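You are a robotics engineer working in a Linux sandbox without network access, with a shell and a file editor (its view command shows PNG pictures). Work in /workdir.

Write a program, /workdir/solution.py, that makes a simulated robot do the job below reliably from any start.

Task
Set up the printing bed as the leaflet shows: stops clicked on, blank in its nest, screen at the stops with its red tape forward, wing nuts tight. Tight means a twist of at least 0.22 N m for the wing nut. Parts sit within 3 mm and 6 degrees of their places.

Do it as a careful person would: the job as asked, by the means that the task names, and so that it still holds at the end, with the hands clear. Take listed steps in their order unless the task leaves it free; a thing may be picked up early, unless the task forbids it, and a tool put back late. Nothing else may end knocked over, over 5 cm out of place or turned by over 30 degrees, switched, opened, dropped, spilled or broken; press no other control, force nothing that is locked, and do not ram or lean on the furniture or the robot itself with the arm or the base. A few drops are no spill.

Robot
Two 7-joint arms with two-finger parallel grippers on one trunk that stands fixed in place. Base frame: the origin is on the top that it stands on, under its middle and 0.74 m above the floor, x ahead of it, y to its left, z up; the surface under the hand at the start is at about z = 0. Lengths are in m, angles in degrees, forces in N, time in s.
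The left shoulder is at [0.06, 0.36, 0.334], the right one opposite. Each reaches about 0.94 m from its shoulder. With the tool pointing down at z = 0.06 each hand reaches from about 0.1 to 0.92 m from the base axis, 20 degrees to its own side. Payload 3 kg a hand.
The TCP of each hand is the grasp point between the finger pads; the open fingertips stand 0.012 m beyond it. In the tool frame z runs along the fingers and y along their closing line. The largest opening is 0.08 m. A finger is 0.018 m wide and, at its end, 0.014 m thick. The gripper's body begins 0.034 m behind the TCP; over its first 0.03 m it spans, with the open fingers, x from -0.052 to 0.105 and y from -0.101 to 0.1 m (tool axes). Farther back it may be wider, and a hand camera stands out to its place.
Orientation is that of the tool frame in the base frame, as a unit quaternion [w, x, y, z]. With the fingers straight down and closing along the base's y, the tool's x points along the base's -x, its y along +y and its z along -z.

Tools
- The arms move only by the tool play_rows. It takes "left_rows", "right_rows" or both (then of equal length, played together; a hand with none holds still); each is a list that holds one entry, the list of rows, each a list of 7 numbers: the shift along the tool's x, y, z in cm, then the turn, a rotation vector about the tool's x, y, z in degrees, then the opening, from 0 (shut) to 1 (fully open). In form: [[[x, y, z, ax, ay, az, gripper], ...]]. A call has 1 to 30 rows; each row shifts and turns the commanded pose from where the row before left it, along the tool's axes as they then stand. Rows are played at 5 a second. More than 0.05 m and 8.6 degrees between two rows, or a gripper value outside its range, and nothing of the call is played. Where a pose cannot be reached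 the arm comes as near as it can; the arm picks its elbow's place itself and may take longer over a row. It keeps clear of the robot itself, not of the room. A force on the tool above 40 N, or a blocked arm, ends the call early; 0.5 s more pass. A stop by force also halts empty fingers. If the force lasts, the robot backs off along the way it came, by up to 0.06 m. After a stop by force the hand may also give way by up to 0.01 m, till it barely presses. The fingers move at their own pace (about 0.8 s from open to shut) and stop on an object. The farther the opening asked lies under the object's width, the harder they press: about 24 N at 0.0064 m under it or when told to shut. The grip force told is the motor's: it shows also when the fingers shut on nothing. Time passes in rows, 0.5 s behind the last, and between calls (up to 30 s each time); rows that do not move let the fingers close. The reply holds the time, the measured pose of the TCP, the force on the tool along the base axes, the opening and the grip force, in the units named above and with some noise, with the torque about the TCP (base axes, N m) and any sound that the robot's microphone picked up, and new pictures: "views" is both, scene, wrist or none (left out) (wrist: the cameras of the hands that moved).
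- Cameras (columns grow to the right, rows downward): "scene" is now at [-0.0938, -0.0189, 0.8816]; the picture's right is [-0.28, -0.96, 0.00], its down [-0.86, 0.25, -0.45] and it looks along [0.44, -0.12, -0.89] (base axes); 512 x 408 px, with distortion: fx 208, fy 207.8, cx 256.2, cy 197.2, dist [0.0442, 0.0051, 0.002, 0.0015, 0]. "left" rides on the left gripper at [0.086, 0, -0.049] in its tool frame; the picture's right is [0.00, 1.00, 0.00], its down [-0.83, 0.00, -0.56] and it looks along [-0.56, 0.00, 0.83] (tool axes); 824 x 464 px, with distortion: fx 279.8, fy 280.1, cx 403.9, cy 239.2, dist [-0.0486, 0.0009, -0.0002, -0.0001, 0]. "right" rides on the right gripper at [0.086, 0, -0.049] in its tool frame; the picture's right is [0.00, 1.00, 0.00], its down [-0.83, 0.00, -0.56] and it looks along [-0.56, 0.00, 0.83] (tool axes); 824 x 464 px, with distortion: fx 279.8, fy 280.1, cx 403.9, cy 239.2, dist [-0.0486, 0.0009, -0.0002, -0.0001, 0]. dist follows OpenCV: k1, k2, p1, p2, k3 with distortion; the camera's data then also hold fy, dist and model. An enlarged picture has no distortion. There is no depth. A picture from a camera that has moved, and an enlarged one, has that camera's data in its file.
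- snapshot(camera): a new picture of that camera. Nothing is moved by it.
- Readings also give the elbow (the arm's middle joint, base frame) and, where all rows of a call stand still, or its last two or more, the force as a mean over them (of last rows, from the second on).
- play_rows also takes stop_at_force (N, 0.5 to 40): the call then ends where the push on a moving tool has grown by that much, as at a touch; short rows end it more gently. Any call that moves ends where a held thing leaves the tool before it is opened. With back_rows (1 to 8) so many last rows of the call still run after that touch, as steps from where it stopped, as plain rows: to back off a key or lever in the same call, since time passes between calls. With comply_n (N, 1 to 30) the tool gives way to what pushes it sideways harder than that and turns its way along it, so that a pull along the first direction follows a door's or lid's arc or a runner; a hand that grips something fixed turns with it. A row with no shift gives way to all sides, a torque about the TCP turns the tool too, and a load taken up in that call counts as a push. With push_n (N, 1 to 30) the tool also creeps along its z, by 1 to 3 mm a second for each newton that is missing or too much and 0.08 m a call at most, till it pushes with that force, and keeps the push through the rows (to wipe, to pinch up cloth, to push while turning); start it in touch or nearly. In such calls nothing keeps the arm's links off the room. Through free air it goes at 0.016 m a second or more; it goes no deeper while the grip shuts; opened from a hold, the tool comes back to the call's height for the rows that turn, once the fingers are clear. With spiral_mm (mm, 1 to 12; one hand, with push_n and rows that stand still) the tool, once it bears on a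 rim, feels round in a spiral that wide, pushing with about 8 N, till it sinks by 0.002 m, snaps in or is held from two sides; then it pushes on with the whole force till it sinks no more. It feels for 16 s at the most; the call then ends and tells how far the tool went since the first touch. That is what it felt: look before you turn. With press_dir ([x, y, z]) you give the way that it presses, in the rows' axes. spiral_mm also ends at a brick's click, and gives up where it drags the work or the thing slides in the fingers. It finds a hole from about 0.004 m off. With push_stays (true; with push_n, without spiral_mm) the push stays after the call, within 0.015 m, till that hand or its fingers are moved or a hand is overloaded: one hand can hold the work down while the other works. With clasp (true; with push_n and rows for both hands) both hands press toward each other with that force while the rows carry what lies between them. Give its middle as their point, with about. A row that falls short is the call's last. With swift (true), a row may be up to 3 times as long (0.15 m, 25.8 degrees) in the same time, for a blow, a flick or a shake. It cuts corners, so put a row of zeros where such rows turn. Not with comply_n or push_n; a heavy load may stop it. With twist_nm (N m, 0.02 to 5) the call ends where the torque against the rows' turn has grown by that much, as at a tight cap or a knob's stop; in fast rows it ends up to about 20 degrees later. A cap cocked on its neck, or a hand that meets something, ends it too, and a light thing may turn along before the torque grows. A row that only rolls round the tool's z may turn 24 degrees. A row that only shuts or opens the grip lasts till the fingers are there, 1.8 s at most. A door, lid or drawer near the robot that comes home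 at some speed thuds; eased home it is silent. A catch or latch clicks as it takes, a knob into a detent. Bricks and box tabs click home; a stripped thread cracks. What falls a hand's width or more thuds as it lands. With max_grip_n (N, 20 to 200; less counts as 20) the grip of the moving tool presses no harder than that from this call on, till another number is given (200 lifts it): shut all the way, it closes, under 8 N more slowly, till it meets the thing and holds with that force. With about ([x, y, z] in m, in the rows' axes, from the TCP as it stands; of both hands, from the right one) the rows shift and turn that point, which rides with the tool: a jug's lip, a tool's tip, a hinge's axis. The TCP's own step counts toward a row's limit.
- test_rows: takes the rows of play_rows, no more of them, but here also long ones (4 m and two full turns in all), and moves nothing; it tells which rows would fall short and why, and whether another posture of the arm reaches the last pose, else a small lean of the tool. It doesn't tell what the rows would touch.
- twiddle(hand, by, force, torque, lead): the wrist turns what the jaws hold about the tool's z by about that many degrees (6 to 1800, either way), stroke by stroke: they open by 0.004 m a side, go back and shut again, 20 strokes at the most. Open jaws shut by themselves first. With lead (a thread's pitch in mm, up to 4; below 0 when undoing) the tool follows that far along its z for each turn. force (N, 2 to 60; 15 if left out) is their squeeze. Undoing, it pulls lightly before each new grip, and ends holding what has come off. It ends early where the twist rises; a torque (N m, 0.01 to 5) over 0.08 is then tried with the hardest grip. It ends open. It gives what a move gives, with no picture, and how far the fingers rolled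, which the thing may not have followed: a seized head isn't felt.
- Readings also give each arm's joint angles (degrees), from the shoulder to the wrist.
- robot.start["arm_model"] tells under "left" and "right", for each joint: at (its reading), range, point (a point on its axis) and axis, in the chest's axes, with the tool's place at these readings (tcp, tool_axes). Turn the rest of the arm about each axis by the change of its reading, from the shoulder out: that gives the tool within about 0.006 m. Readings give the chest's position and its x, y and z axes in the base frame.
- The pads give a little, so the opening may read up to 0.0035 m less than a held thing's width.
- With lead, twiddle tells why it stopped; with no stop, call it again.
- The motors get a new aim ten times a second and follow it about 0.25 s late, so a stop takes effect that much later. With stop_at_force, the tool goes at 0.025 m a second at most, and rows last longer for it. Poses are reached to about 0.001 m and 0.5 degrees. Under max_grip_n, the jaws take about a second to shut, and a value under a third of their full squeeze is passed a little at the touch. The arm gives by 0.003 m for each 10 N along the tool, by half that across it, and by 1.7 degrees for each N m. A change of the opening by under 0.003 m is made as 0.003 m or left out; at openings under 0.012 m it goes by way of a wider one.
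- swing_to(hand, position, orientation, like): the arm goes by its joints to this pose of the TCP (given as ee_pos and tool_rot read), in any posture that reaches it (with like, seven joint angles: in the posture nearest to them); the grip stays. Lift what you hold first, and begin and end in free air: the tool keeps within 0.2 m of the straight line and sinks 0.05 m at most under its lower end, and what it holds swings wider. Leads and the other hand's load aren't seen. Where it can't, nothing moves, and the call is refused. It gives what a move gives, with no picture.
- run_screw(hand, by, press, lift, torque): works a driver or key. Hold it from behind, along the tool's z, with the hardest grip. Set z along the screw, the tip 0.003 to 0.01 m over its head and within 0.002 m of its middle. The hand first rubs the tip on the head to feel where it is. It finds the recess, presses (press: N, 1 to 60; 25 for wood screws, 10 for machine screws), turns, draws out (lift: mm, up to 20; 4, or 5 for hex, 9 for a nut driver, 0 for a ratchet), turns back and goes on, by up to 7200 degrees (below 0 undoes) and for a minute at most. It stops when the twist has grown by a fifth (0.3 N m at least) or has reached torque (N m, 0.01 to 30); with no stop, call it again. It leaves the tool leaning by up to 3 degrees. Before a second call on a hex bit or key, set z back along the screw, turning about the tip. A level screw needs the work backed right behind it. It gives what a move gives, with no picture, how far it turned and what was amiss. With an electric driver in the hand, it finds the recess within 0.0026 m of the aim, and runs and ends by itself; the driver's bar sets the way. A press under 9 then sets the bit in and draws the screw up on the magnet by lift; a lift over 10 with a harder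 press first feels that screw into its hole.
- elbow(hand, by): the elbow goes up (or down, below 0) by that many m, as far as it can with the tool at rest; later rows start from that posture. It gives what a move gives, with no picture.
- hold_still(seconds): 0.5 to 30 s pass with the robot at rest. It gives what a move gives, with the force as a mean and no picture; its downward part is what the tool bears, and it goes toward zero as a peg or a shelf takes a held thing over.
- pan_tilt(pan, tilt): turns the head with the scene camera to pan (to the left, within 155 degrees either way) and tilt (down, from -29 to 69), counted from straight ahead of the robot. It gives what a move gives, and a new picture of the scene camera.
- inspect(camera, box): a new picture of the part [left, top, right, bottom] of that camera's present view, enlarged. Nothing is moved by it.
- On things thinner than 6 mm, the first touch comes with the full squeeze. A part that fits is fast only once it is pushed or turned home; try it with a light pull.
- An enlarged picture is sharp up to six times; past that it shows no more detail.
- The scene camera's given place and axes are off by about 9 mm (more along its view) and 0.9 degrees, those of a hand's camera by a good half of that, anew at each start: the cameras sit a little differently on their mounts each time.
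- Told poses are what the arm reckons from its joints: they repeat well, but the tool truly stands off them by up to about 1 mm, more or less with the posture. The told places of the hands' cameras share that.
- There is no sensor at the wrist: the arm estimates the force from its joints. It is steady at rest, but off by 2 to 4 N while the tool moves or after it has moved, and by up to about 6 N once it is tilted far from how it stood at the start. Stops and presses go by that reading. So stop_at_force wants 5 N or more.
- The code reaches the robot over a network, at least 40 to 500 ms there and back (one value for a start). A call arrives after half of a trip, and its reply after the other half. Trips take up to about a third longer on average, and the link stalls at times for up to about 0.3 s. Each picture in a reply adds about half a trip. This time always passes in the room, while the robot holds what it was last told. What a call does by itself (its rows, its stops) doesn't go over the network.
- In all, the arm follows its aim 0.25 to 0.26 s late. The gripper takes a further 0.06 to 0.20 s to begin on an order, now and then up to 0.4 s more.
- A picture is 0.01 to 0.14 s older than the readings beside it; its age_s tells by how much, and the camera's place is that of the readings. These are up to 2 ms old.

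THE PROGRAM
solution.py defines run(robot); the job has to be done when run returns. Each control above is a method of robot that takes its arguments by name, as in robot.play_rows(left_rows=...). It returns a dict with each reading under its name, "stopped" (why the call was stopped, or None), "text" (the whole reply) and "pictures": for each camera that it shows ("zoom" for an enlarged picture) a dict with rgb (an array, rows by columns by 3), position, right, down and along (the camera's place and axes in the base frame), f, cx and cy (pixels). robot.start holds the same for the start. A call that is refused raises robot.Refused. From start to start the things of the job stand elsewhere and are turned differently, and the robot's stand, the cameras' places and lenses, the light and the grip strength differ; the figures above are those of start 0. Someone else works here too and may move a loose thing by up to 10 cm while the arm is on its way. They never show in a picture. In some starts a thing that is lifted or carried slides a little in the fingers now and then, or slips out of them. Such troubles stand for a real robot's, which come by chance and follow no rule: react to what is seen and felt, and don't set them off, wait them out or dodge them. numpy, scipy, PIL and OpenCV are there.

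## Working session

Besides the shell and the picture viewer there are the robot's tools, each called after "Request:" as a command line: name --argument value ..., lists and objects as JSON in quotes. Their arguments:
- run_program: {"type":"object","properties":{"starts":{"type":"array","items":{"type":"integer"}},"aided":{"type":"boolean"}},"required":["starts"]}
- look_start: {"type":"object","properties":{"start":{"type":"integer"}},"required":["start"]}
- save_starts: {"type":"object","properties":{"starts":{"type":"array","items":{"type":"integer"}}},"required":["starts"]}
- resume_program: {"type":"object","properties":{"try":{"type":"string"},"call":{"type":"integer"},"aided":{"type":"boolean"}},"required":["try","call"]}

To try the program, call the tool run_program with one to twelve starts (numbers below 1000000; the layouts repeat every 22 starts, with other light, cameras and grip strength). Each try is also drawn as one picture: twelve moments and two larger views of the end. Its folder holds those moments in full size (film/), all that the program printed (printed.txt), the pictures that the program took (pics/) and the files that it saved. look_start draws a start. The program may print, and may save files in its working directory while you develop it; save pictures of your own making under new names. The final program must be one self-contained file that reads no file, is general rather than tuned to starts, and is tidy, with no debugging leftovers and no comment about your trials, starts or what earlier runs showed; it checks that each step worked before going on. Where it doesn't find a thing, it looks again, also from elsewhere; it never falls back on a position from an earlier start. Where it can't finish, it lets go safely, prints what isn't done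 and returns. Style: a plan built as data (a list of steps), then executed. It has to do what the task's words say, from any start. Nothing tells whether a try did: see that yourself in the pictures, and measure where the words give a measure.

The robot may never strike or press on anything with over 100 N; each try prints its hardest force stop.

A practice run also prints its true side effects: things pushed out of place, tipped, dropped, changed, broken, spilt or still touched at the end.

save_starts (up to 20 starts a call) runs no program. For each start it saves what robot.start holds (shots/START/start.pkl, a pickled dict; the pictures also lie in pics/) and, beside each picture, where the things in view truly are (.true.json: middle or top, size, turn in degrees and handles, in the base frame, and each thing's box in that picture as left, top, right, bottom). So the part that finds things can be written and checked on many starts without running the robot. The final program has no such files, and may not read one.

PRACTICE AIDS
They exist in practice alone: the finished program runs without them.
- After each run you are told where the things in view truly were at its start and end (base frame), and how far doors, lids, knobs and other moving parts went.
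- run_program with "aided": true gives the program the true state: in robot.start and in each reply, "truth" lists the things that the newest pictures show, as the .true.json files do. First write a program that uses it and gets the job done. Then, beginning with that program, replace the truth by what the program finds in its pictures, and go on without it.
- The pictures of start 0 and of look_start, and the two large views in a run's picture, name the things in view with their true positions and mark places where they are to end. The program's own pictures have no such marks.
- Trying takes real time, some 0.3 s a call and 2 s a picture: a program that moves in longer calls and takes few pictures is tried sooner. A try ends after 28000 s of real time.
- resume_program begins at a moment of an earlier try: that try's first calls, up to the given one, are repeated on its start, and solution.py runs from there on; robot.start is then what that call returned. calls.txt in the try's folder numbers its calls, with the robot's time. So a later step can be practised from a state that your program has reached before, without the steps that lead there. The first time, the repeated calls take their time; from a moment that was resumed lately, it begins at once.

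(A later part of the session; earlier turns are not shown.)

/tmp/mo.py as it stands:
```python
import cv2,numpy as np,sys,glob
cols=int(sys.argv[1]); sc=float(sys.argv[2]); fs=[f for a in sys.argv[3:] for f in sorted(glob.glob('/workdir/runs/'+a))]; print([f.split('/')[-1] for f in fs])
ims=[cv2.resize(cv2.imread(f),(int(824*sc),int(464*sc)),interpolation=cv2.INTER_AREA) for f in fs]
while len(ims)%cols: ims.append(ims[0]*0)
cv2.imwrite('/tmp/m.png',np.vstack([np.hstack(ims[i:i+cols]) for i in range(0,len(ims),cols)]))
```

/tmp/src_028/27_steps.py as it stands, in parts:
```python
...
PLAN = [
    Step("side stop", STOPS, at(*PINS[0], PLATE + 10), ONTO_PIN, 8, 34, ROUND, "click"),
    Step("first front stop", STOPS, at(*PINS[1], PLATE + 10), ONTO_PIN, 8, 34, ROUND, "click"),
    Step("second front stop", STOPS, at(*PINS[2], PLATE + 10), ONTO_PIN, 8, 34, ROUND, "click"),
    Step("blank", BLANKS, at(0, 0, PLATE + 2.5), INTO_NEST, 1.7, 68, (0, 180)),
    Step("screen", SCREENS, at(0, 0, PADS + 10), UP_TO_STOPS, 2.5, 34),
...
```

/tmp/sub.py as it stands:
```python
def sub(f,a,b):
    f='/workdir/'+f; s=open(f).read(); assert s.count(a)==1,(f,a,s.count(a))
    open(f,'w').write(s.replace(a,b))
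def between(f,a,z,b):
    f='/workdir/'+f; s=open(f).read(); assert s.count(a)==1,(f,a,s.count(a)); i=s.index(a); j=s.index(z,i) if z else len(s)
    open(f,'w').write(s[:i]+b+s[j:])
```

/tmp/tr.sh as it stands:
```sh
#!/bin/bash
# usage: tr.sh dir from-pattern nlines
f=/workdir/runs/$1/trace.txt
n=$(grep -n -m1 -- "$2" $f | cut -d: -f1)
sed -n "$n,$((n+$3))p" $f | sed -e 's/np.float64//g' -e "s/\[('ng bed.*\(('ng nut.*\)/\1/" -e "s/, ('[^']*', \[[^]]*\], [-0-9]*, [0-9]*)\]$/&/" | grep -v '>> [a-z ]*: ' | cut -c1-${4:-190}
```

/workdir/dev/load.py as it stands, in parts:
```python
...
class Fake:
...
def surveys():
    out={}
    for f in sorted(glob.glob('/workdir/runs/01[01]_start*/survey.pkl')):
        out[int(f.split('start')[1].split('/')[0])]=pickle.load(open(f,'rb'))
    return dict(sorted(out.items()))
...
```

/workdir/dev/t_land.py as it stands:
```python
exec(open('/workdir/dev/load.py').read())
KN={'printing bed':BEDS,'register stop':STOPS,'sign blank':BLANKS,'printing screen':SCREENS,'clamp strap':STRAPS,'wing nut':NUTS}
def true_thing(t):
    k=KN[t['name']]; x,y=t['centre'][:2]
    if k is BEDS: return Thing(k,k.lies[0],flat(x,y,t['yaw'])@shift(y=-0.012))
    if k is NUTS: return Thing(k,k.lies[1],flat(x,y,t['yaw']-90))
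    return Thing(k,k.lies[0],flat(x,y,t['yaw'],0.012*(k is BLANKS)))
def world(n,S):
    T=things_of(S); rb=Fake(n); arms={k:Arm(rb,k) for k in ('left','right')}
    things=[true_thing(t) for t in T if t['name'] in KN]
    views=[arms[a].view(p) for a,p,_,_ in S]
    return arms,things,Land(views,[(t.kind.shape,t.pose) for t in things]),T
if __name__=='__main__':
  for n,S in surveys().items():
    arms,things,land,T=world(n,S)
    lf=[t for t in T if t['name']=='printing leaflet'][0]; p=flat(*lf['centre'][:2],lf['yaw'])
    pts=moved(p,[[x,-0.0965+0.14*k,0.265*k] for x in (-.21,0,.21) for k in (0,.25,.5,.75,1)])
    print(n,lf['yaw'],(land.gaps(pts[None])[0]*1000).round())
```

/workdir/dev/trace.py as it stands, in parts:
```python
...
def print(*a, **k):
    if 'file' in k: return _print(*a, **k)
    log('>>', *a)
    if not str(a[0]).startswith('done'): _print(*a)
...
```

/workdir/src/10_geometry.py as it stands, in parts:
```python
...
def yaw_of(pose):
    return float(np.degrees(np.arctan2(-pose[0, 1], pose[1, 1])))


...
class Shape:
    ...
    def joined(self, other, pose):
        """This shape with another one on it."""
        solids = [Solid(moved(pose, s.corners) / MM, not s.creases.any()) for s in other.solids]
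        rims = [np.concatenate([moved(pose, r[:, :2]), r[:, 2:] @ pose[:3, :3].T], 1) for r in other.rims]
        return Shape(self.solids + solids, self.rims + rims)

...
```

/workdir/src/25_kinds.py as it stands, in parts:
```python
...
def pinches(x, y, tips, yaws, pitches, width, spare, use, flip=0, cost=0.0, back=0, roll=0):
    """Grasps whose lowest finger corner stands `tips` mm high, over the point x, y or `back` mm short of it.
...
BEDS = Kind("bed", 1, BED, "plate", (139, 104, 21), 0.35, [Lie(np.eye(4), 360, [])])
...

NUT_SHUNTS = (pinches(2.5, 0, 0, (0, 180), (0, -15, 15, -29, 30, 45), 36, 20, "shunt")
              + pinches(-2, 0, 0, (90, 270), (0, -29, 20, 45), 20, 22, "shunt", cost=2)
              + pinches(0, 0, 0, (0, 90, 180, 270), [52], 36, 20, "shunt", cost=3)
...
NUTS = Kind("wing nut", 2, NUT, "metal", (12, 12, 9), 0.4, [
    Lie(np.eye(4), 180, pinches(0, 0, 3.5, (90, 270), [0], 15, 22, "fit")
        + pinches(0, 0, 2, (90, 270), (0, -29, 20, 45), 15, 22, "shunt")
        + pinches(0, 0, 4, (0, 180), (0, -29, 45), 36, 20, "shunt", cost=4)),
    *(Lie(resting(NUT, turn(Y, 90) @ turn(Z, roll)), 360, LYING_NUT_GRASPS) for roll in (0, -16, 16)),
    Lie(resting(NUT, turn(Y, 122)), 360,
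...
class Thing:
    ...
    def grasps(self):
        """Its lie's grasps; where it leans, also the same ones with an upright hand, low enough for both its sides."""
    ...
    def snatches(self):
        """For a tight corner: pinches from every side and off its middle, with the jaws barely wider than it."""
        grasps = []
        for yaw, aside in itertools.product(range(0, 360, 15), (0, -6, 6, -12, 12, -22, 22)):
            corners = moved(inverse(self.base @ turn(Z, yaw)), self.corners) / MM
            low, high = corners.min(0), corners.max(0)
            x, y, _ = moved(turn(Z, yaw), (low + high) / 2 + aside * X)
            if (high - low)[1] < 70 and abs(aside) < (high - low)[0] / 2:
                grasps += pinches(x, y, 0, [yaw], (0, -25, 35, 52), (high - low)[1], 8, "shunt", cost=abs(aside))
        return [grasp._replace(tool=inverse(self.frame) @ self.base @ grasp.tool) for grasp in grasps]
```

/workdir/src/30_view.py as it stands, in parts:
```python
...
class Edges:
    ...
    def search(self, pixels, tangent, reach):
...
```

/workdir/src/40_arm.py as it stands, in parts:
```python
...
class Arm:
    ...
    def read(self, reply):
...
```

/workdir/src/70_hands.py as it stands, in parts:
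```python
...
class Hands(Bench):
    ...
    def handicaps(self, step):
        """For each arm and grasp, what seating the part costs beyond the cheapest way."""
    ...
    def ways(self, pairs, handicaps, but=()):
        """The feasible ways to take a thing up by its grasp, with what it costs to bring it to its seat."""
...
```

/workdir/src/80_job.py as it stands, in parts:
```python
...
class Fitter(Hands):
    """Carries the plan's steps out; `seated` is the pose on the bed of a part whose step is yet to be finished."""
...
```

```bash
cd /workdir; /tmp/tr.sh 041_start81 'done: second strap' 150 200 | grep -v 'swing\|route via\|ways\|  bed q\| nut q\| turn ' | cut -c1-170 | head -90
```

```text
[ 563.0 #378] TAKE left wing nut/1(238.4,-391.4,0.0 y-104.6) q0.73 shunt tool (238.9,-389.4,13.5 y165.4 p0)
[ 581.8 #389]    left hand out of reach, approached as far as the arm can: row 1 (row 1: the arm would meet the other arm; short by 0.01 m and 6.0 degrees)
[ 581.8 #389] TROUBLE the left hand was held up ('ng nut', [235, -393, 8], -15, 90)]
[ 581.8 #389] TAKE left wing nut/1(312.0,-315.9,-0.0 y-155.5) q0.76 shunt tool (313.0,-313.3,15.9 y-65.5 p-20)
[ 595.7 #394]   recognise wing nut/1(309.9,-315.8,-0.0 y-155.6) q0.57 
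[ 595.7 #394]   located wing nut/1(309.9,-315.7,-0.0 y-155.7) q0.60 [('ng nut', [309, -317, 8], -66, 90), ('ng nut', [235, -393, 8], -15, 90)]
[ 602.7 #396]   located wing nut/1(309.5,-315.3,-0.0 y-155.5) q0.70 [('ng nut', [309, -317, 8], -66, 90), ('ng nut', [235, -393, 8], -15, 90)]
[ 610.4 #401]   shut 15.6 (311.2,-313.6,15.2 y-65.6 p-20) F [-1.4 -2.  -0.2]
[ 612.6 #402]    left hand out of reach, approached as far as the arm can: row 5 (row 5: the arm is stretched; short by 0.01 m and 0.0 degrees)
[ 612.6 #403]   held q0.25 w15.6 [0. 0. 0.] [-0.  0. -0.] tilt 0.1
[ 612.6 #403] PUT DOWN
[ 626.9 #409]   held q0.24 w15.6 [0. 0. 0.] [-0.  0. -0.] tilt 0.1
[ 652.8 #431]  put wing nut/1(420.0,143.3,0.0 y-89.9) q0.00 [('ng nut', [425, 141, 7], -29, 90), ('ng nut', [235, -393, 8], -15, 90)]
[ 652.8 #431] TAKE left wing nut/1(420.0,143.3,0.0 y-89.9) q0.00 right tool (420.0,140.5,16.5 y-89.9 p-38)
[ 661.6 #435]   recognise wing nut/3(418.5,141.9,-0.0 y-29.6) q0.23 
[ 661.6 #435]   recognise wing nut/2(425.5,142.0,0.0 y-119.1) q0.59 
[ 661.6 #435] TROUBLE the wing nut lies otherwise than it seemed ('ng nut', [235, -393, 8], -15, 90)]
[ 661.6 #435] TAKE left wing nut/2(425.5,142.0,0.0 y-119.1) q0.59 right tool (424.2,139.6,16.5 y-119.1 p-38)
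[ 684.4 #439]   recognise wing nut/2(425.5,142.0,-0.0 y-119.2) q0.52 
[ 684.4 #439]   located wing nut/2(425.5,142.0,0.0 y-119.2) q0.52 [('ng nut', [425, 141, 7], -29, 90), ('ng nut', [235, -393, 8], -15, 90)]
[ 690.3 #441]   located wing nut/2(425.9,142.1,0.0 y-118.1) q0.56 [('ng nut', [425, 141, 7], -29, 90), ('ng nut', [235, -393, 8], -15, 90)]
[ 698.5 #446]   shut 34.3 (424.4,139.4,15.2 y-118.2 p-38) F [-1.5 -4.2  1.1]
[ 700.4 #448]   held q0.63 w34.3 [-0.24  0.03 -0.64] [-0.33 -0.34  0.08] tilt -0.3
[ 700.4 #448] PUT DOWN
[ 712.8 #453]   stopped play_rows stopped in row 4 (left hand): the held thing left the tool; the commanded pose is now the measured one
[ 712.8 #453] TROUBLE the left hand has lost its hold ('ng nut', [235, -393, 8], -15, 90)]
[ 718.0 #458]   recognise wing nut/3(373.9,21.0,0.0 y96.9) q0.26 
[ 718.0 #459]   recognise wing nut/2(594.8,-80.6,0.0 y12.4) q0.27 
[ 718.0 #460]   recognise wing nut/3(594.5,-173.1,0.0 y-117.9) q0.11 
[ 718.0 #461]   recognise wing nut/2(592.7,-142.2,0.0 y63.9) q0.09 
[ 718.0 #462]   recognise wing nut/3(594.8,-116.9,0.0 y26.3) q0.12 
[ 718.0 #463]   recognise wing nut/5(393.6,30.5,0.0 y138.5) q0.14 
[ 747.1 #468]   recognise wing nut/3(376.9,21.8,0.0 y96.7) q0.65 
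[ 747.1 #468] RETRIEVED False wing nut/1(238.4,-391.4,0.0 y-104.6) q0.73 wing nut/3(376.9,21.8,0.0 y96.7) q0.65 [('ng nut', [375, 22, 7], -173, 90), ('ng nut', [235, -393
[ 747.1 #468] TAKE right wing nut/3(376.9,21.8,0.0 y96.7) q0.65 right tool (376.6,24.5,16.5 y96.7 p-38)
[ 760.4 #472]   recognise wing nut/3(375.5,21.6,0.0 y96.5) q0.58 
[ 760.4 #472]   located wing nut/3(375.5,21.6,0.0 y96.5) q0.59 [('ng nut', [375, 22, 7], -173, 90), ('ng nut', [235, -393, 8], -15, 90)]
[ 765.9 #474]   located wing nut/3(375.9,21.6,0.0 y97.2) q0.57 [('ng nut', [375, 22, 7], -173, 90), ('ng nut', [235, -393, 8], -15, 90)]
[ 774.2 #479]   shut 34.3 (375.7,23.9,16.0 y97.2 p-38) F [-0.3  1.5  1.5]
[ 776.0 #481]   held q0.66 w34.3 [ 1.14 -0.49 -1.03] [-0.67 -0.11  0.34] tilt -0.1
[ 776.0 #481] PUT DOWN
[ 788.5 #487]   held q0.67 w33.8 [-1.06 -0.11  0.99] [-0.44  1.73 -0.59] tilt 1.6
[ 798.9 #495]  put wing nut/0(453.6,55.0,0.0 y-164.7) q0.00 [('ng nut', [454, 54, 11], -70, 0), ('ng nut', [235, -393, 8], -15, 90)]
[ 798.9 #495] TAKE left wing nut/0(453.6,55.0,0.0 y-164.7) q0.00 fit tool (453.6,55.0,15.5 y-74.7 p0)
[ 811.2 #500]   recognise wing nut/0(454.0,55.5,0.0 y-160.5) q0.70 
[ 811.2 #500]   located wing nut/0(454.0,55.5,0.0 y-160.5) q0.71 [('ng nut', [454, 54, 11], -70, 0), ('ng nut', [235, -393, 8], -15, 90)]
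[ 816.0 #502]   located wing nut/0(454.1,55.5,0.0 y-160.4) q0.64 [('ng nut', [454, 54, 11], -70, 0), ('ng nut', [235, -393, 8], -15, 90)]
[ 821.5 #505]   shut 14.0 (453.7,55.9,15.0 y-70.5 p0) F [ 0.4 -1.4 -0.9]
[ 823.3 #507]   held q0.68 w14.0 [ 0.5  -0.16 -0.33] [-0.27  0.24  0.16] tilt 0.5
[ 823.3 #507] PLACE first wing nut
[ 828.1 #511]   held q0.48 w13.8 [ 0.88  1.21 -0.08] [ 2.26  8.4  -4.03] tilt 8.9
[ 832.7 #515]   held q0.46 w13.8 [-3.96  0.3   2.62] [  0.4  -13.72  -0.9 ] tilt -4.8
[ 841.4 #518] TROUBLE the wing nut sits badly in the fingers ('ng nut', [235, -393, 8], -15, 90)]
[ 841.4 #518]   held q0.53 w13.8 [-5.05  0.09  9.84] [ -2.46 -22.36  -0.88] tilt -27.2
[ 845.5 #519] PUT DOWN
[ 857.6 #526]   held q0.40 w13.8 [ 1.04 -0.17 -0.47] [-0.44 -1.01  0.1 ] tilt -28.2
[ 870.4 #534]  put wing nut/0(450.1,55.1,0.0 y-175.5) q0.00 [('ng nut', [448, 64, 11], -66, 0), ('ng nut', [235, -393, 8], -15, 90)]
[ 870.4 #534] TAKE left wing nut/0(450.1,55.1,0.0 y-175.5) q0.00 fit tool (450.1,55.1,15.5 y-85.5 p0)
[ 877.0 #538]   recognise wing nut/2(452.2,52.7,-0.0 y10.8) q0.16 
[ 877.0 #538]   recognise wing nut/2(448.9,51.1,-0.0 y16.9) q0.19 
[ 877.0 #540]   recognise wing nut/0(447.6,65.6,0.0 y23.6) q0.59 
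[ 877.0 #540] TROUBLE the wing nut is not where it was ('ng nut', [235, -393, 8], -15, 90)]
[ 877.0 #540] TAKE left wing nut/0(447.6,65.6,0.0 y23.6) q0.59 fit tool (447.6,65.6,15.5 y-66.4 p0)
[ 906.4 #544]   recognise wing nut/0(447.9,65.6,0.0 y23.8) q0.62 
[ 906.4 #544]   located wing nut/0(447.9,65.6,0.0 y23.7) q0.64 [('ng nut', [448, 64, 11], -66, 0), ('ng nut', [235, -393, 8], -15, 90)]
[ 912.9 #546]   located wing nut/0(447.5,65.7,0.0 y23.7) q0.65 [('ng nut', [448, 64, 11], -66, 0), ('ng nut', [235, -393, 8], -15, 90)]
[ 918.2 #549]   shut 14.0 (447.5,65.2,15.4 y-66.1 p-0) F [-1.  -1.4  0.6]
[ 920.2 #551]   held q0.69 w14.0 [ 0.14 -0.19 -0.32] [-0.28  0.53  0.2 ] tilt 0.3
[ 920.2 #551] PLACE first wing nut
[ 925.0 #555]   held q0.38 w13.8 [ 0.05 -0.37  0.18] [-2.19  0.3   1.89] tilt 0.6
[ 930.5 #559] TROUBLE the wing nut sits badly in the fingers ('ng nut', [235, -393, 8], -15, 90)]
[ 930.5 #559]   held q0.38 w13.8 [-3.68 -0.14  7.77] [ -1.07 -24.79  -0.27] tilt -24.1
[ 934.8 #560] PUT DOWN
[ 947.5 #567]   held q0.24 w13.8 [ 0. -0.  0.] [-0.  0. -0.] tilt -24.1
[ 972.6 #589]  put wing nut/0(450.5,54.9,0.0 y27.7) q0.00 [('ng nut', [448, 59, 11], -72, 0), ('ng nut', [235, -393, 8], -15, 90)]
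[ 972.6 #589] TAKE left wing nut/0(450.5,54.9,0.0 y27.7) q0.00 fit tool (450.5,54.9,15.5 y-62.3 p0)
[ 978.7 #593]   recognise wing nut/0(450.3,56.0,0.0 y32.6) q0.23 
[ 978.7 #593]   recognise wing nut/0(447.8,59.8,0.0 y-174.8) q0.38 
[ 978.7 #595]   recognise wing nut/0(447.8,59.7,0.0 y30.3) q0.44 
[ 978.7 #595] TROUBLE the wing nut is not where it was ('ng nut', [235, -393, 8], -15, 90)]
[ 978.7 #595] TAKE left wing nut/0(447.8,59.7,0.0 y30.3) q0.44 fit tool (447.8,59.7,15.5 y-59.7 p0)
[1003.2 #599]   recognise wing nut/0(447.7,60.0,0.0 y-176.8) q0.37 
[1003.2 #599]   recognise wing nut/5(445.2,63.1,0.0 y27.2) q0.24 
[1003.2 #601]   recognise wing nut/0(447.7,60.0,0.0 y5.3) q0.37 
[1003.2 #602]   recognise wing nut/2(588.8,16.6,0.0 y-92.8) q0.18 
[1003.2 #602] TROUBLE the wing nut is not where it was ('ng nut', [235, -393, 8], -15, 90)]
```

```bash
cd /workdir; ls runs/041_start81/o* | sed 's/.*\///' | tail -62 | tr '\n' ' '; /tmp/tr.sh 041_start86 'done: first wing' 150 200 | grep -v 'swing\|route via\|ways\|  bed q\| nut q\| turn ' | cut -c1-150 | head -64
```

```text
o053_pick.jpg o054_held.jpg o055_held.jpg o056_rec23.jpg o057_rec59.jpg o058_trouble.jpg o059_rec52.jpg o060_pick.jpg o061_trouble.jpg o062_rec26.jpg o063_rec27.jpg o064_rec11.jpg o065_rec9.jpg o066_rec12.jpg o067_rec14.jpg o068_rec65.jpg o069_rec58.jpg o070_pick.jpg o071_rec70.jpg o072_pick.jpg o073_held.jpg o074_held.jpg o075_trouble.jpg o076_held.jpg o077_held.jpg o078_rec16.jpg o079_rec19.jpg o080_rec59.jpg o081_trouble.jpg o082_rec62.jpg o083_pick.jpg o084_held.jpg o085_trouble.jpg o086_held.jpg o087_held.jpg o088_rec23.jpg o089_rec38.jpg o090_rec44.jpg o091_trouble.jpg o092_rec37.jpg o093_rec24.jpg o094_rec37.jpg o095_rec18.jpg o096_trouble.jpg o097_rec21.jpg o098_rec15.jpg o099_rec16.jpg o100_rec68.jpg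 o101_rec63.jpg o102_pick.jpg o103_held.jpg o104_trouble.jpg o105_rec64.jpg o106_pick.jpg o107_held.jpg o108_rec28.jpg o109_rec49.jpg o110_pick.jpg o111_rec65.jpg o112_pick.jpg o113_held.jpg o114_held.jpg [ 733.8 #564] TAKE left wing nut/1(179.3,-210.5,0.0 y-47.2) q0.58 shunt tool (177.9,-209.0,13.5 y-137.2 p0)
[ 741.4 #569]   recognise wing nut/1(179.8,-211.4,-0.0 y-48.7) q0.43 
[ 741.4 #569]   located wing nut/1(179.9,-211.3,0.0 y-48.7) q0.46 [('ng nut', [180, -212, 8], 42, 90), ('ng nut', [432, -215, 68], -163, 0)]
[ 747.6 #571]   located wing nut/1(180.6,-210.7,0.0 y-47.3) q0.51 [('ng nut', [180, -212, 8], 42, 90), ('ng nut', [432, -215, 68], -163, 0)]
[ 759.0 #576]   shut 17.0 (179.0,-209.5,13.4 y-137.1 p0) F [ 0.3  0.1 -0.1]
[ 760.8 #578]   held q0.65 w17.0 [ 1.24 -0.59 -0.55] [-0.45 -0.7  -0.47] tilt -0.3
[ 760.8 #578] PUT DOWN
[ 772.1 #584]   held q0.54 w16.8 [ 0.19 -0.02 -0.18] [-0.11  0.21 -0.02] tilt -0.1
[ 781.0 #592]  put wing nut/1(451.6,66.5,0.0 y30.3) q0.00 [('ng nut', [464, 71, 164], 120, 90), ('ng nut', [432, -215, 68], -163, 0)]
[ 781.0 #592] TAKE right wing nut/1(451.6,66.5,0.0 y30.3) q0.00 right tool (453.9,67.9,16.5 y30.3 p-38)
[ 791.9 #597]   recognise wing nut/1(451.0,68.0,0.0 y-33.1) q0.00 
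[ 791.9 #597]   recognise wing nut/1(456.7,63.6,0.0 y-178.2) q0.00 
[ 791.9 #598] TROUBLE the wing nut is not where it was ('ng nut', [432, -215, 68], -163, 0)]
[ 809.4 #602]   recognise wing nut/4(638.4,-594.9,0.0 y-111.4) q0.15 
[ 816.7 #607]   recognise wing nut/3(620.8,-605.3,0.0 y164.5) q0.19 
[ 823.8 #612]   recognise wing nut/3(586.7,-364.8,0.0 y94.1) q0.36 
[ 823.8 #613]   recognise wing nut/4(692.7,-690.7,0.0 y-102.3) q0.16 
[ 823.8 #614]   recognise wing nut/2(637.9,-588.0,0.0 y-157.3) q0.14 
[ 823.8 #615]   recognise wing nut/4(658.0,-541.8,0.0 y-152.8) q0.22 
[ 834.1 #619]   recognise wing nut/1(593.2,-364.4,0.0 y1.2) q0.26 
[ 834.1 #620]   recognise wing nut/3(592.4,-325.0,-0.0 y1.0) q0.24 
[ 834.1 #621]   recognise wing nut/3(639.8,-369.7,0.0 y-89.1) q0.38 
[ 834.1 #622]   recognise wing nut/3(616.7,-375.0,0.0 y-90.7) q0.28 
[ 852.2 #626]   recognise wing nut/1(645.3,-541.3,0.0 y-145.8) q0.16 
[ 852.2 #627]   recognise wing nut/1(625.3,-522.2,0.0 y-93.0) q0.17 
[ 852.2 #628]   recognise wing nut/3(641.2,-570.4,-0.0 y158.2) q0.18 
[ 852.2 #629]   recognise wing nut/3(621.5,-588.3,0.0 y145.0) q0.14 
[ 866.7 #634]   recognise wing nut/1(316.5,-174.7,58.2 y-13.1) q0.39 lean3 
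[ 866.7 #635]   recognise wing nut/3(423.5,-243.7,62.5 y135.5) q0.40 lean59 
[ 866.7 #635] TAKE left wing nut/3(423.5,-243.7,62.5 y135.5) q0.40 lean59 shunt tool (424.2,-231.1,73.4 y-104.6 p10)
[ 893.7 #641]   recognise wing nut/2(429.5,-230.8,53.9 y170.7) q0.27 lean23 
[ 893.7 #641]   recognise wing nut/4(429.8,-236.2,47.5 y77.4) q0.34 
[ 893.7 #643]   recognise wing nut/4(582.2,-213.8,0.0 y-178.0) q0.17 
[ 893.7 #644]   recognise wing nut/4(584.2,-315.6,0.0 y-177.3) q0.19 
[ 893.7 #645]   recognise wing nut/4(582.8,-239.2,0.0 y-177.8) q0.16 
[ 893.7 #646]   recognise wing nut/4(582.7,-290.7,-0.0 y-177.8) q0.19 
[ 893.7 #647]   recognise wing nut/5(585.0,-269.6,0.0 y1.1) q0.14 
[ 893.7 #648]   recognise wing nut/4(584.0,-354.4,0.0 y-178.1) q0.21 
[ 893.7 #648] TROUBLE the wing nut is not where it was ('ng nut', [432, -215, 68], -163, 0)]
[ 937.5 #654]   recognise wing nut/4(0.7,65.8,0.0 y-124.9) q0.19 
[ 937.5 #655]   recognise wing nut/4(633.1,-596.0,0.0 y-29.7) q0.16 
[ 945.4 #657]    heard: thud
[ 946.5 #660]   recognise wing nut/4(323.1,423.4,0.0 y-55.2) q0.49 
[ 946.5 #660] TAKE right wing nut/4(323.1,423.4,0.0 y-55.2) q0.49 right tool (324.2,422.0,16.2 y124.8 p25)
[ 960.1 #666]   recognise wing nut/4(322.6,422.9,0.0 y-56.4) q0.40 
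[ 960.1 #666]   recognise wing nut/4(322.6,422.9,0.0 y-56.4) q0.40 
[ 960.1 #666]   located wing nut/4(322.8,422.5,0.0 y-56.6) q0.44 [('ng nut', [323, 422, 7], -147, 121), ('ng nut', [432, -215, 68], -163, 0)]
[ 979.3 #668]   located wing nut/4(323.4,421.6,0.0 y-56.9) q0.63 [('ng nut', [323, 422, 7], -147, 121), ('ng nut', [432, -215, 68], -163, 0)]
[ 986.7 #673]   shut 34.8 (324.5,419.7,15.7 y123.0 p25) F [-2.6 -1.4  0.3]
[ 988.4 #675]   held q0.52 w34.8 [-0.66  0.28  0.62] [-0.32  0.58  0.08] tilt 0.6
[ 988.4 #675] PUT DOWN
[ 998.8 #681]   held q0.47 w34.8 [-0.54  0.03  0.68] [0.15 2.55 0.16] tilt 3.2
[1010.8 #689]  put wing nut/0(465.8,73.0,0.0 y-60.2) q0.00 [('ng nut', [473, 66, 7], -150, 90), ('ng nut', [432, -215, 68], -163, 0)]
[1010.8 #689] TAKE left wing nut/0(465.8,73.0,0.0 y-60.2) q0.00 fit tool (465.8,73.0,15.5 y29.8 p0)
[1019.5 #694]   recognise wing nut/1(464.7,76.2,-0.0 y-60.1) q0.27 
[1019.5 #694]   recognise wing nut/2(471.6,66.2,0.0 y-60.7) q0.50 
[1019.5 #694] TROUBLE the wing nut lies otherwise than it seemed ('ng nut', [432, -215, 68], -163, 0)]
[1019.5 #694] TAKE right wing nut/2(471.6,66.2,0.0 y-60.7) q0.50 right tool (472.1,65.3,16.3 y119.3 p27)
[1046.6 #700]   recognise wing nut/2(472.6,65.4,0.0 y-60.9) q0.50 
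[1046.6 #700]   located wing nut/2(472.7,65.2,0.0 y-61.3) q0.52 [('ng nut', [473, 66, 7], -150, 90), ('ng nut', [432, -215, 68], -163, 0)]
[1053.0 #702]   located wing nut/2(472.5,64.9,0.0 y-62.3) q0.50 [('ng nut', [473, 66, 7], -150, 90), ('ng nut', [432, -215, 68], -163, 0)]
[1059.9 #707]   shut 33.8 (473.2,64.2,16.0 y117.7 p27) F [-1.2 -0.9  0.2]
[1061.7 #709]   held q0.60 w33.8 [-0.34 -0.08  0.52] [-2.03  0.13  0.58] tilt 0.1
[1061.7 #709] PUT DOWN
```

```bash
cd /workdir; cat > /tmp/t2.py <<'EOF'
import glob,re
for f in sorted(glob.glob('/workdir/runs/0[2-4]*_start*/trace.txt')):
    L=open(f).read().split('\n'); cur=None
    for l in L:
        m=re.search(r'TAKE (\w+) wing nut/(\d)\([^)]* y(-?[\d.]+)\) q[\d.]+( lean\d+)? (\w+) tool \([^)]* y(-?[\d.]+) p(-?\d+)\)',l)
        if 'TAKE' in l:
            cur=None
            if m and m[5]=='shunt': cur=dict(lie=m[2],rel=round((float(m[6])-float(m[3]))%180),p=m[7],w=None)
        if cur:
            m=re.search(r'shut ([\d.]+)',l)
            if m: cur['w']=m[1]
            if ' put ' in l:
                zs=[int(z) for z in re.findall(r', (\d+)\], ',l)]
                print(f.split('/')[-2],cur['lie'],cur['rel'],cur['p'],cur['w'],'STUCK' if max(zs+[0])>90 else '',sep=':',end='  '); cur=None
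EOF
python3 /tmp/t2.py; echo; ls runs/041_start86/pics | grep left | tail -24 | tr '\n' ' '; sed -n '636,648p' runs/041_start86/calls.txt | tr '\n' ' '
```

```text
020_start0:1:0:0:35.2:  020_start3:1:0:0:35.2:  020_start4:1:0:-30:35.2:  025_start2:1:90:-52:11.7:  025_start7:1:0:15:35.2:  027_start0:1:0:0:35.2:  027_start0:1:0:0:35.2:  027_start2:2:90:-52:11.7:  027_start2:0:0:29:35.0:  027_start7:1:0:0:35.2:  027_start7:1:120:29:15.4:  027_start9:1:150:29:29.7:  027_start9:1:60:-52:13.5:  028_start0:1:0:0:35.2:  028_start1:1:0:0:35.4:  028_start12:1:150:29:34.8:  028_start20:1:0:-15:35.2:  028_start3:1:0:0:35.2:  028_start4:1:0:0:35.2:  030_start13:1:90:-20:15.8:  030_start14:1:0:0:35.3:  030_start15:1:90:-20:16.0:  030_start15:1:90:-45:14.4:  030_start15:0:0:0:35.3:  030_start15:0:0:0:35.3:  030_start15:0:0:0:35.3:  030_start15:0:0:0:35.3:  030_start15:0:0:0:35.3:  030_start15:0:0:0:35.3:  030_start15:0:0:0:35.3:  030_start15:0:0:0:35.3:  030_start16:1:0:0:35.0:  030_start16:3:0:0:34.0:  030_start18:1:0:15:35.3:  030_start19:2:0:-15:33.8:  030_start19:2:90:-20:19.3:  030_start19:4:60:0:16.8:  030_start21:2:0:15:33.9:  030_start5:1:120:-52:16.2:  030_start6:1:120:-52:16.0:  030_start7:1:0:0:35.2:  030_start7:1:120:29:16.0:  030_start8:1:0:0:35.3:  030_start8:3:90:0:18.6:  033_start1:1:90:-45:11.9:  033_start10:2:0:0:34.2:  033_start10:1:120:29:15.1:  033_start11:1:0:0:35.3:  033_start11:0:0:0:35.3:  033_start12:1:90:0:17.2:  033_start12:1:90:-45:11.8:  033_start17:1:90:0:17.3:  033_start20:1:90:0:17.3:  033_start3:1:0:0:35.2:  033_start3:1:90:-45:11.7:  033_start4:1:0:15:35.2:  034_start15:1:90:0:17.5:  034_start15:1:90:-45:11.8:  034_start2:1:105:-52:11.7:  034_start29:1:0:0:35.1:  034_start29:1:105:29:15.6:  034_start30:1:0:0:35.3:  034_start30:1:90:0:17.4:  034_start35:1:90:0:17.3: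  034_start36:1:0:0:35.2:  034_start38:1:0:0:35.0:  034_start38:1:0:0:35.1:  034_start40:1:0:15:35.3:  034_start41:1:0:-15:35.4:  034_start41:1:0:-45:35.4:  034_start43:1:0:0:35.3:  034_start9:1:75:-52:15.9:  035_start46:1:105:-52:11.6:  035_start47:1:0:0:35.3:  035_start47:1:90:-45:11.9:  035_start48:1:0:15:35.0:  035_start49:1:135:-52:13.8:  035_start53:1:75:-52:11.8:  035_start54:1:135:29:15.9:  035_start55:1:0:0:35.1:  035_start56:1:90:0:17.1:  035_start56:1:90:-45:11.5:  035_start60:1:0:0:35.1:  035_start60:1:0:0:35.1:  035_start64:1:90:0:17.6:  036_start44:1:0:0:35.1:  036_start44:1:0:0:35.1:  036_start45:1:90:-45:11.8:  036_start45:2:0:0:33.8:  036_start51:1:0:0:35.2:  036_start51:1:105:29:11.8:  036_start52:1:0:0:35.2:  036_start52:1:90:0:17.3:  036_start57:1:90:0:17.1:STUCK  036_start57:1:60:0:19.8:  036_start58:1:0:0:34.9:  036_start59:1:90:0:17.4:STUCK  036_start59:1:90:-45:11.8:  036_start59:3:60:29:16.0:  036_start60:1:0:0:35.1:  036_start60:1:0:0:35.1:  036_start61:1:90:0:17.0:STUCK  036_start61:3:90:-19:11.8:  036_start62:1:0:15:35.1:  036_start63:1:0:-15:35.2:  036_start63:0:90:-20:14.1:  036_start63:1:90:-45:11.8:  039_start65:1:0:0:35.0:  039_start68:1:105:-52:11.7:  039_start69:1:0:0:35.1:  039_start70:1:0:15:35.0:  039_start71:1:135:-52:15.0:  039_start71:3:0:-30:34.0:  039_start72:1:135:-52:29.8:  039_start73:1:0:0:35.0:  039_start73:1:105:29:16.1:  039_start73:4:120:29:15.4:  039_start74:1:0:0:35.0:  039_start74:1:90:0:16.8:  039_start75:1:45:29:29.9:  039_start75:4:45:29:17.7:  039_start75:1:75:-52:11.7:  039_start76:1:135:29:15.9:  041_start77:1:0:0:35.4:  041_start78:1:90:0:17.4:  041_start78:1:90:-45:11.8:  041_start79:1:90:0:17.4:  041_start80:1:0:0:35.1:  041_start81:1:90:-20:15.6:  041_start81:1:90:-45:11.7:  041_start82:1:0:0:35.0:  041_start82:1:0:0:35.0: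  041_start83:1:90:0:17.5:  041_start84:1:0:15:35.1:  041_start85:1:0:-15:35.0:  041_start85:3:90:0:17.0:  041_start85:1:0:-45:35.0:  041_start86:1:90:0:17.0:STUCK  041_start87:1:0:0:35.2:  041_start88:1:0:0:35.0:  041_start88:1:0:0:35.0:  
629_left.json 629_left.png 654_left.json 654_left.png 692_left.json 692_left.png 710_left.json 710_left.png 789_left.json 789_left.png 804_left.json 804_left.png 827_left.json 827_left.png 910_left.json 910_left.png 913_left.json 913_left.png 916_left.json 916_left.png 919_left.json 919_left.png 932_left.json 932_left.png 636 888.2 s swing_to 637 890.3 s swing_to 638 892.5 s swing_to 639 892.7 s test_rows 640 893.7 s play_rows 641 893.8 s inspect 642 913.2 s snapshot 643 913.5 s inspect 644 917.1 s inspect 645 919.5 s inspect 646 922.9 s inspect 647 924.5 s inspect 648 927.5 s inspect 
```

```bash
cd /workdir; python3 /tmp/mo.py 2 0.7 '041_start86/pics/6[25][49]_left.png'; for s in 036_start59 036_start61; do grep -A14 ' put .*, 1[0-9][0-9]\], ' runs/$s/trace.txt | grep -v 'swing\|ways' | cut -c1-170 | head -9; done
```

```text
['629_left.png', '654_left.png']
[ 806.0 #775]  put wing nut/1(451.5,54.4,0.0 y31.1) q0.00 [('ng nut', [462, 59, 165], 122, 90), ('ng nut', [235, -393, 8], -15, 90)]
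[ 806.0 #775] TAKE right wing nut/1(451.5,54.4,0.0 y31.1) q0.00 right tool (453.8,55.8,16.5 y31.1 p-38)
[ 812.2 #776]    heard: thud
[ 816.5 #780]   recognise wing nut/1(450.1,54.3,-0.0 y121.5) q0.00 
[ 816.5 #780]   recognise wing nut/5(455.4,51.0,0.0 y120.8) q0.00 
[ 816.5 #781] TROUBLE the wing nut is not where it was [('ng bed', [292, -158, 37], -175, 0), (' blank', [291, -146, 24], 5, 0), ('screen', [290, -146, 38], -174, 0), (' 
[ 816.5 #781] >> first wing nut: the wing nut is not where it was
[ 828.1 #785]   recognise wing nut/3(196.4,423.2,0.0 y101.3) q0.61 
[ 739.3 #640]  put wing nut/1(481.6,369.3,0.0 y-30.7) q0.00 [('ng nut', [493, 364, 166], 60, 90), ('ng nut', [266, -41, 68], -139, 0)]
[ 739.3 #640] TAKE left wing nut/1(481.6,369.3,0.0 y-30.7) q0.00 right tool (484.0,367.9,16.5 y-30.7 p-38)
[ 745.5 #644]   recognise wing nut/5(481.6,369.3,0.0 y29.3) q0.00 
[ 745.5 #644]   recognise wing nut/4(474.3,363.7,0.0 y-90.8) q0.00 
[ 745.5 #646]   recognise wing nut/3(531.5,287.2,0.0 y151.6) q0.15 
[ 745.5 #646] TROUBLE the wing nut is not where it was [('ng bed', [342, -87, 37], 17, 0), (' blank', [345, -99, 24], -163, 0), ('screen', [346, -98, 38], 16, 0), (' stra
[ 745.5 #646] >> second wing nut: the wing nut is not where it was
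[ 761.2 #651]   recognise wing nut/4(635.8,-544.3,-0.0 y-27.6) q0.18 
[ 761.2 #652]   recognise wing nut/4(715.6,-719.8,0.0 y-125.2) q0.17 
```

View /tmp/m.png

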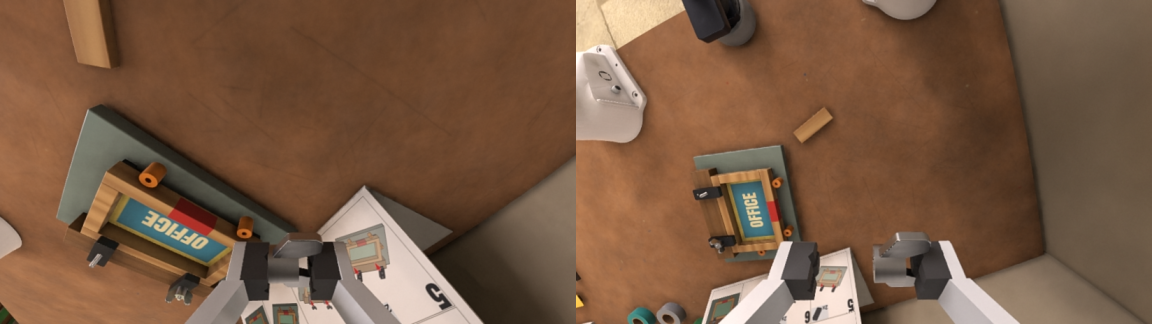

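```bash
cd /workdir; cat > /tmp/e3.py <<'EOF'
import sys; sys.path.insert(0,'/tmp')
from sub import *
sub('src/25_kinds.py','''NUT_SHUNTS = (pinches(2.5, 0, 0, (0, 180), (0, -15, 15, -29, 30, 45), 36, 20, "shunt")
              + pinches(-2, 0, 0, (90, 270), (0, -29, 20, 45), 20, 22, "shunt", cost=2)''','''# Along a nut's axis the hand has to lean, for an upright finger would wedge between the wings.
NUT_SHUNTS = (pinches(2.5, 0, 0, (0, 180), (0, -15, 15, -29, 30, 45), 36, 20, "shunt")
              + pinches(-2, 0, 0, (90, 270), (-29, 30, 45), 20, 22, "shunt", cost=2.5)''')
sub('src/25_kinds.py','''                grasps += pinches(x, y, 0, [yaw], (0, -25, 35, 52), (high - low)[1], 8, "shunt", cost=abs(aside))''',
'''                pitches = (-25, 35, 52) if self.kind is NUTS and (high - low)[1] < 30 else (0, -25, 35, 52)
                grasps += pinches(x, y, 0, [yaw], pitches, (high - low)[1], 8, "shunt", cost=abs(aside))''')
EOF
python3 /tmp/e3.py; awk 'length>120' src/*.py; cat dev/t_job.py
```

```text
__name__='x'
exec(open('/workdir/dev/t_land.py').read())
Ss=surveys()
for n in [n for n in map(int,sys.argv[1:]) if n in Ss]:
    T=truth(n); rb=Fake(n); b=Fitter(rb); b.skilled=b.arms
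    arms,things,land,T=world(n,Ss[n])
    b.land=land; b.bed=[t for t in things if t.kind is BEDS][0].frame; b.loose=[t for t in things if t.kind is not BEDS]
    print('\n',n,end=': ')
    for step in PLAN:
        for k in range(4):
            t0=time.time(); b.detours=k
            b.headroom=b.HIGH
            try: H=b.handicaps(step)
            except Trouble:
                print('LOW',end=' ')
                try: H=b.handicaps(step)
                except GiveUp as e: print('GIVEUP',end=' '); break
            ways=[w for t in b.spares(step.kind) for w in b.ways([(t,g) for g in t.grasps()],H,but=t)]
            w=min(ways,key=lambda w:w.cost); print(step.name[:1]+step.name.split()[-1][:4] if k==0 else '',w.arm.name[0],w.grasp.use[0],round(w.cost,1),end=' ')
            b.loose.remove(w.thing)
            if w.grasp.use=='fit': break
            w.arm.pose=w.thing.frame@w.grasp.tool; b.load=load=Load(w.arm,w.thing,w.grasp); arm=w.arm
            t0=time.time()
            choices=[(s,y) for s in b.free_spots(arm,np.hypot(*load.kind.patch[:2])*MM) for y in ROUND]
            tools,ths=zip(*(b.landing(*c) for c in choices))
            cost,j=b.rate(arm,[approach(t) for t in tools],load.grasp.gape); best=np.argsort(cost)[:24]
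            ways=b.ways([(ths[k],g) for k in best for g in ths[k].grasps() if g.use!='shunt'],H)
            onward=[min([20]+[x.cost for x in ways if x.thing is ths[k]]) for k in best]
            i=np.argmin(cost[best]+onward); print('put',round(cost[best[i]],1),end='')
            b.loose.append(ths[best[i]])
        print('|',end=' ')
        b.built=b.built.joined(step.kind.shape,step.seat)
```

```bash
cd /workdir; sed -i 's/but=t)/but=[t])/' dev/t_job.py; cat > /tmp/t3.py <<'EOF'
__name__='x'
exec(open('/workdir/dev/t_land.py').read())
Ss=surveys()
for n in Ss:
    rb=Fake(n); b=Fitter(rb); b.skilled=b.arms
    arms,things,land,T=world(n,Ss[n])
    b.land=land; b.bed=[t for t in things if t.kind is BEDS][0].frame; b.loose=[t for t in things if t.kind is NUTS]
    for s in PLAN[:7]: b.built=b.built.joined(s.kind.shape,s.seat)
    try: H=b.handicaps(PLAN[7])
    except Trouble: H=b.handicaps(PLAN[7])
    out=[]
    for t in b.loose:
        ws=b.ways([(t,g) for g in t.grasps()],H,but=[t])
        if not ws: out.append('NONE'); continue
        w=min(ws,key=lambda w:w.cost)
        out.append(f"{w.arm.name[0]} {w.grasp.use} y{yaw_of(w.grasp.tool):.0f} p{w.grasp.pitch:.0f} c{w.cost:.1f} n{len(ws)}")
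    print(n,out)
EOF
python3 /tmp/t3.py
```

```text
0 ['l shunt y-0 p0 c8.0 n4', 'l shunt y-0 p0 c7.4 n49']
1 ['l right y180 p43 c5.9 n43', 'r shunt y90 p45 c13.2 n40']
2 ['l right y180 p43 c5.5 n35', 'l shunt y105 p52 c22.9 n3']
3 ['l shunt y-0 p0 c7.4 n35', 'r shunt y-90 p45 c13.5 n41']
4 ['l shunt y-0 p-15 c8.7 n29', 'l right y180 p43 c5.6 n53']
5 ['r shunt y-90 p30 c11.4 n24', 'r right y-0 p-27 c5.0 n120']
6 ['l right y180 p43 c5.7 n39', 'r shunt y135 p52 c23.7 n7']
7 ['l shunt y-0 p0 c7.4 n27', 'l shunt y105 p-29 c17.9 n14']
9 ['l right y-0 p-27 c11.2 n5', 'l shunt y-120 p52 c23.6 n10']
10 ['l shunt y-45 p-29 c15.8 n18', 'l right y-0 p-27 c4.9 n54']
12 ['r shunt y90 p45 c14.4 n34', 'r shunt y90 p45 c15.2 n22']
15 ['r shunt y90 p45 c15.0 n17', 'l shunt y-60 p-29 c15.4 n22']
19 ['l shunt y180 p15 c9.3 n29', 'r shunt y180 p45 c11.8 n52']
20 ['l shunt y90 p30 c12.8 n3', 'r right y-0 p-27 c4.8 n78']
```

```bash
cd /workdir; python3 /tmp/mo.py 4 0.5 '041_start81/o07[346]*' '041_start81/o08[02469]*' '041_start81/o09[024]*' '041_start81/o100*'; grep -n 'camera\|calibrate' runs/041_start81/trace.txt | cut -c1-160
```

```text
['o073_held.jpg', 'o074_held.jpg', 'o076_held.jpg', 'o080_rec59.jpg', 'o082_rec62.jpg', 'o084_held.jpg', 'o086_held.jpg', 'o089_rec38.jpg', 'o090_rec44.jpg', 'o092_rec37.jpg', 'o094_rec37.jpg', 'o100_rec68.jpg']
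12:[  47.8 #21]  calibrate 5 0.74 [ 292.38 -146.06    0.6 ] [  -0.07   -0.13 -174.15]
13:[  47.8 #21] camera right True [-1.99  5.14  0.36] [ 0.2   0.65 -0.04] (292.4,-146.1,0.0 y-174.1)
20:[  81.6 #37]  calibrate 5 0.77 [ 292.4  -145.3    -0.24] [  -0.04   -0.19 -174.38]
21:[  81.6 #37] camera left True [-5.69 -3.83  5.66] [ 0.26 -0.41 -0.67] (292.4,-145.3,0.0 y-174.4)
```

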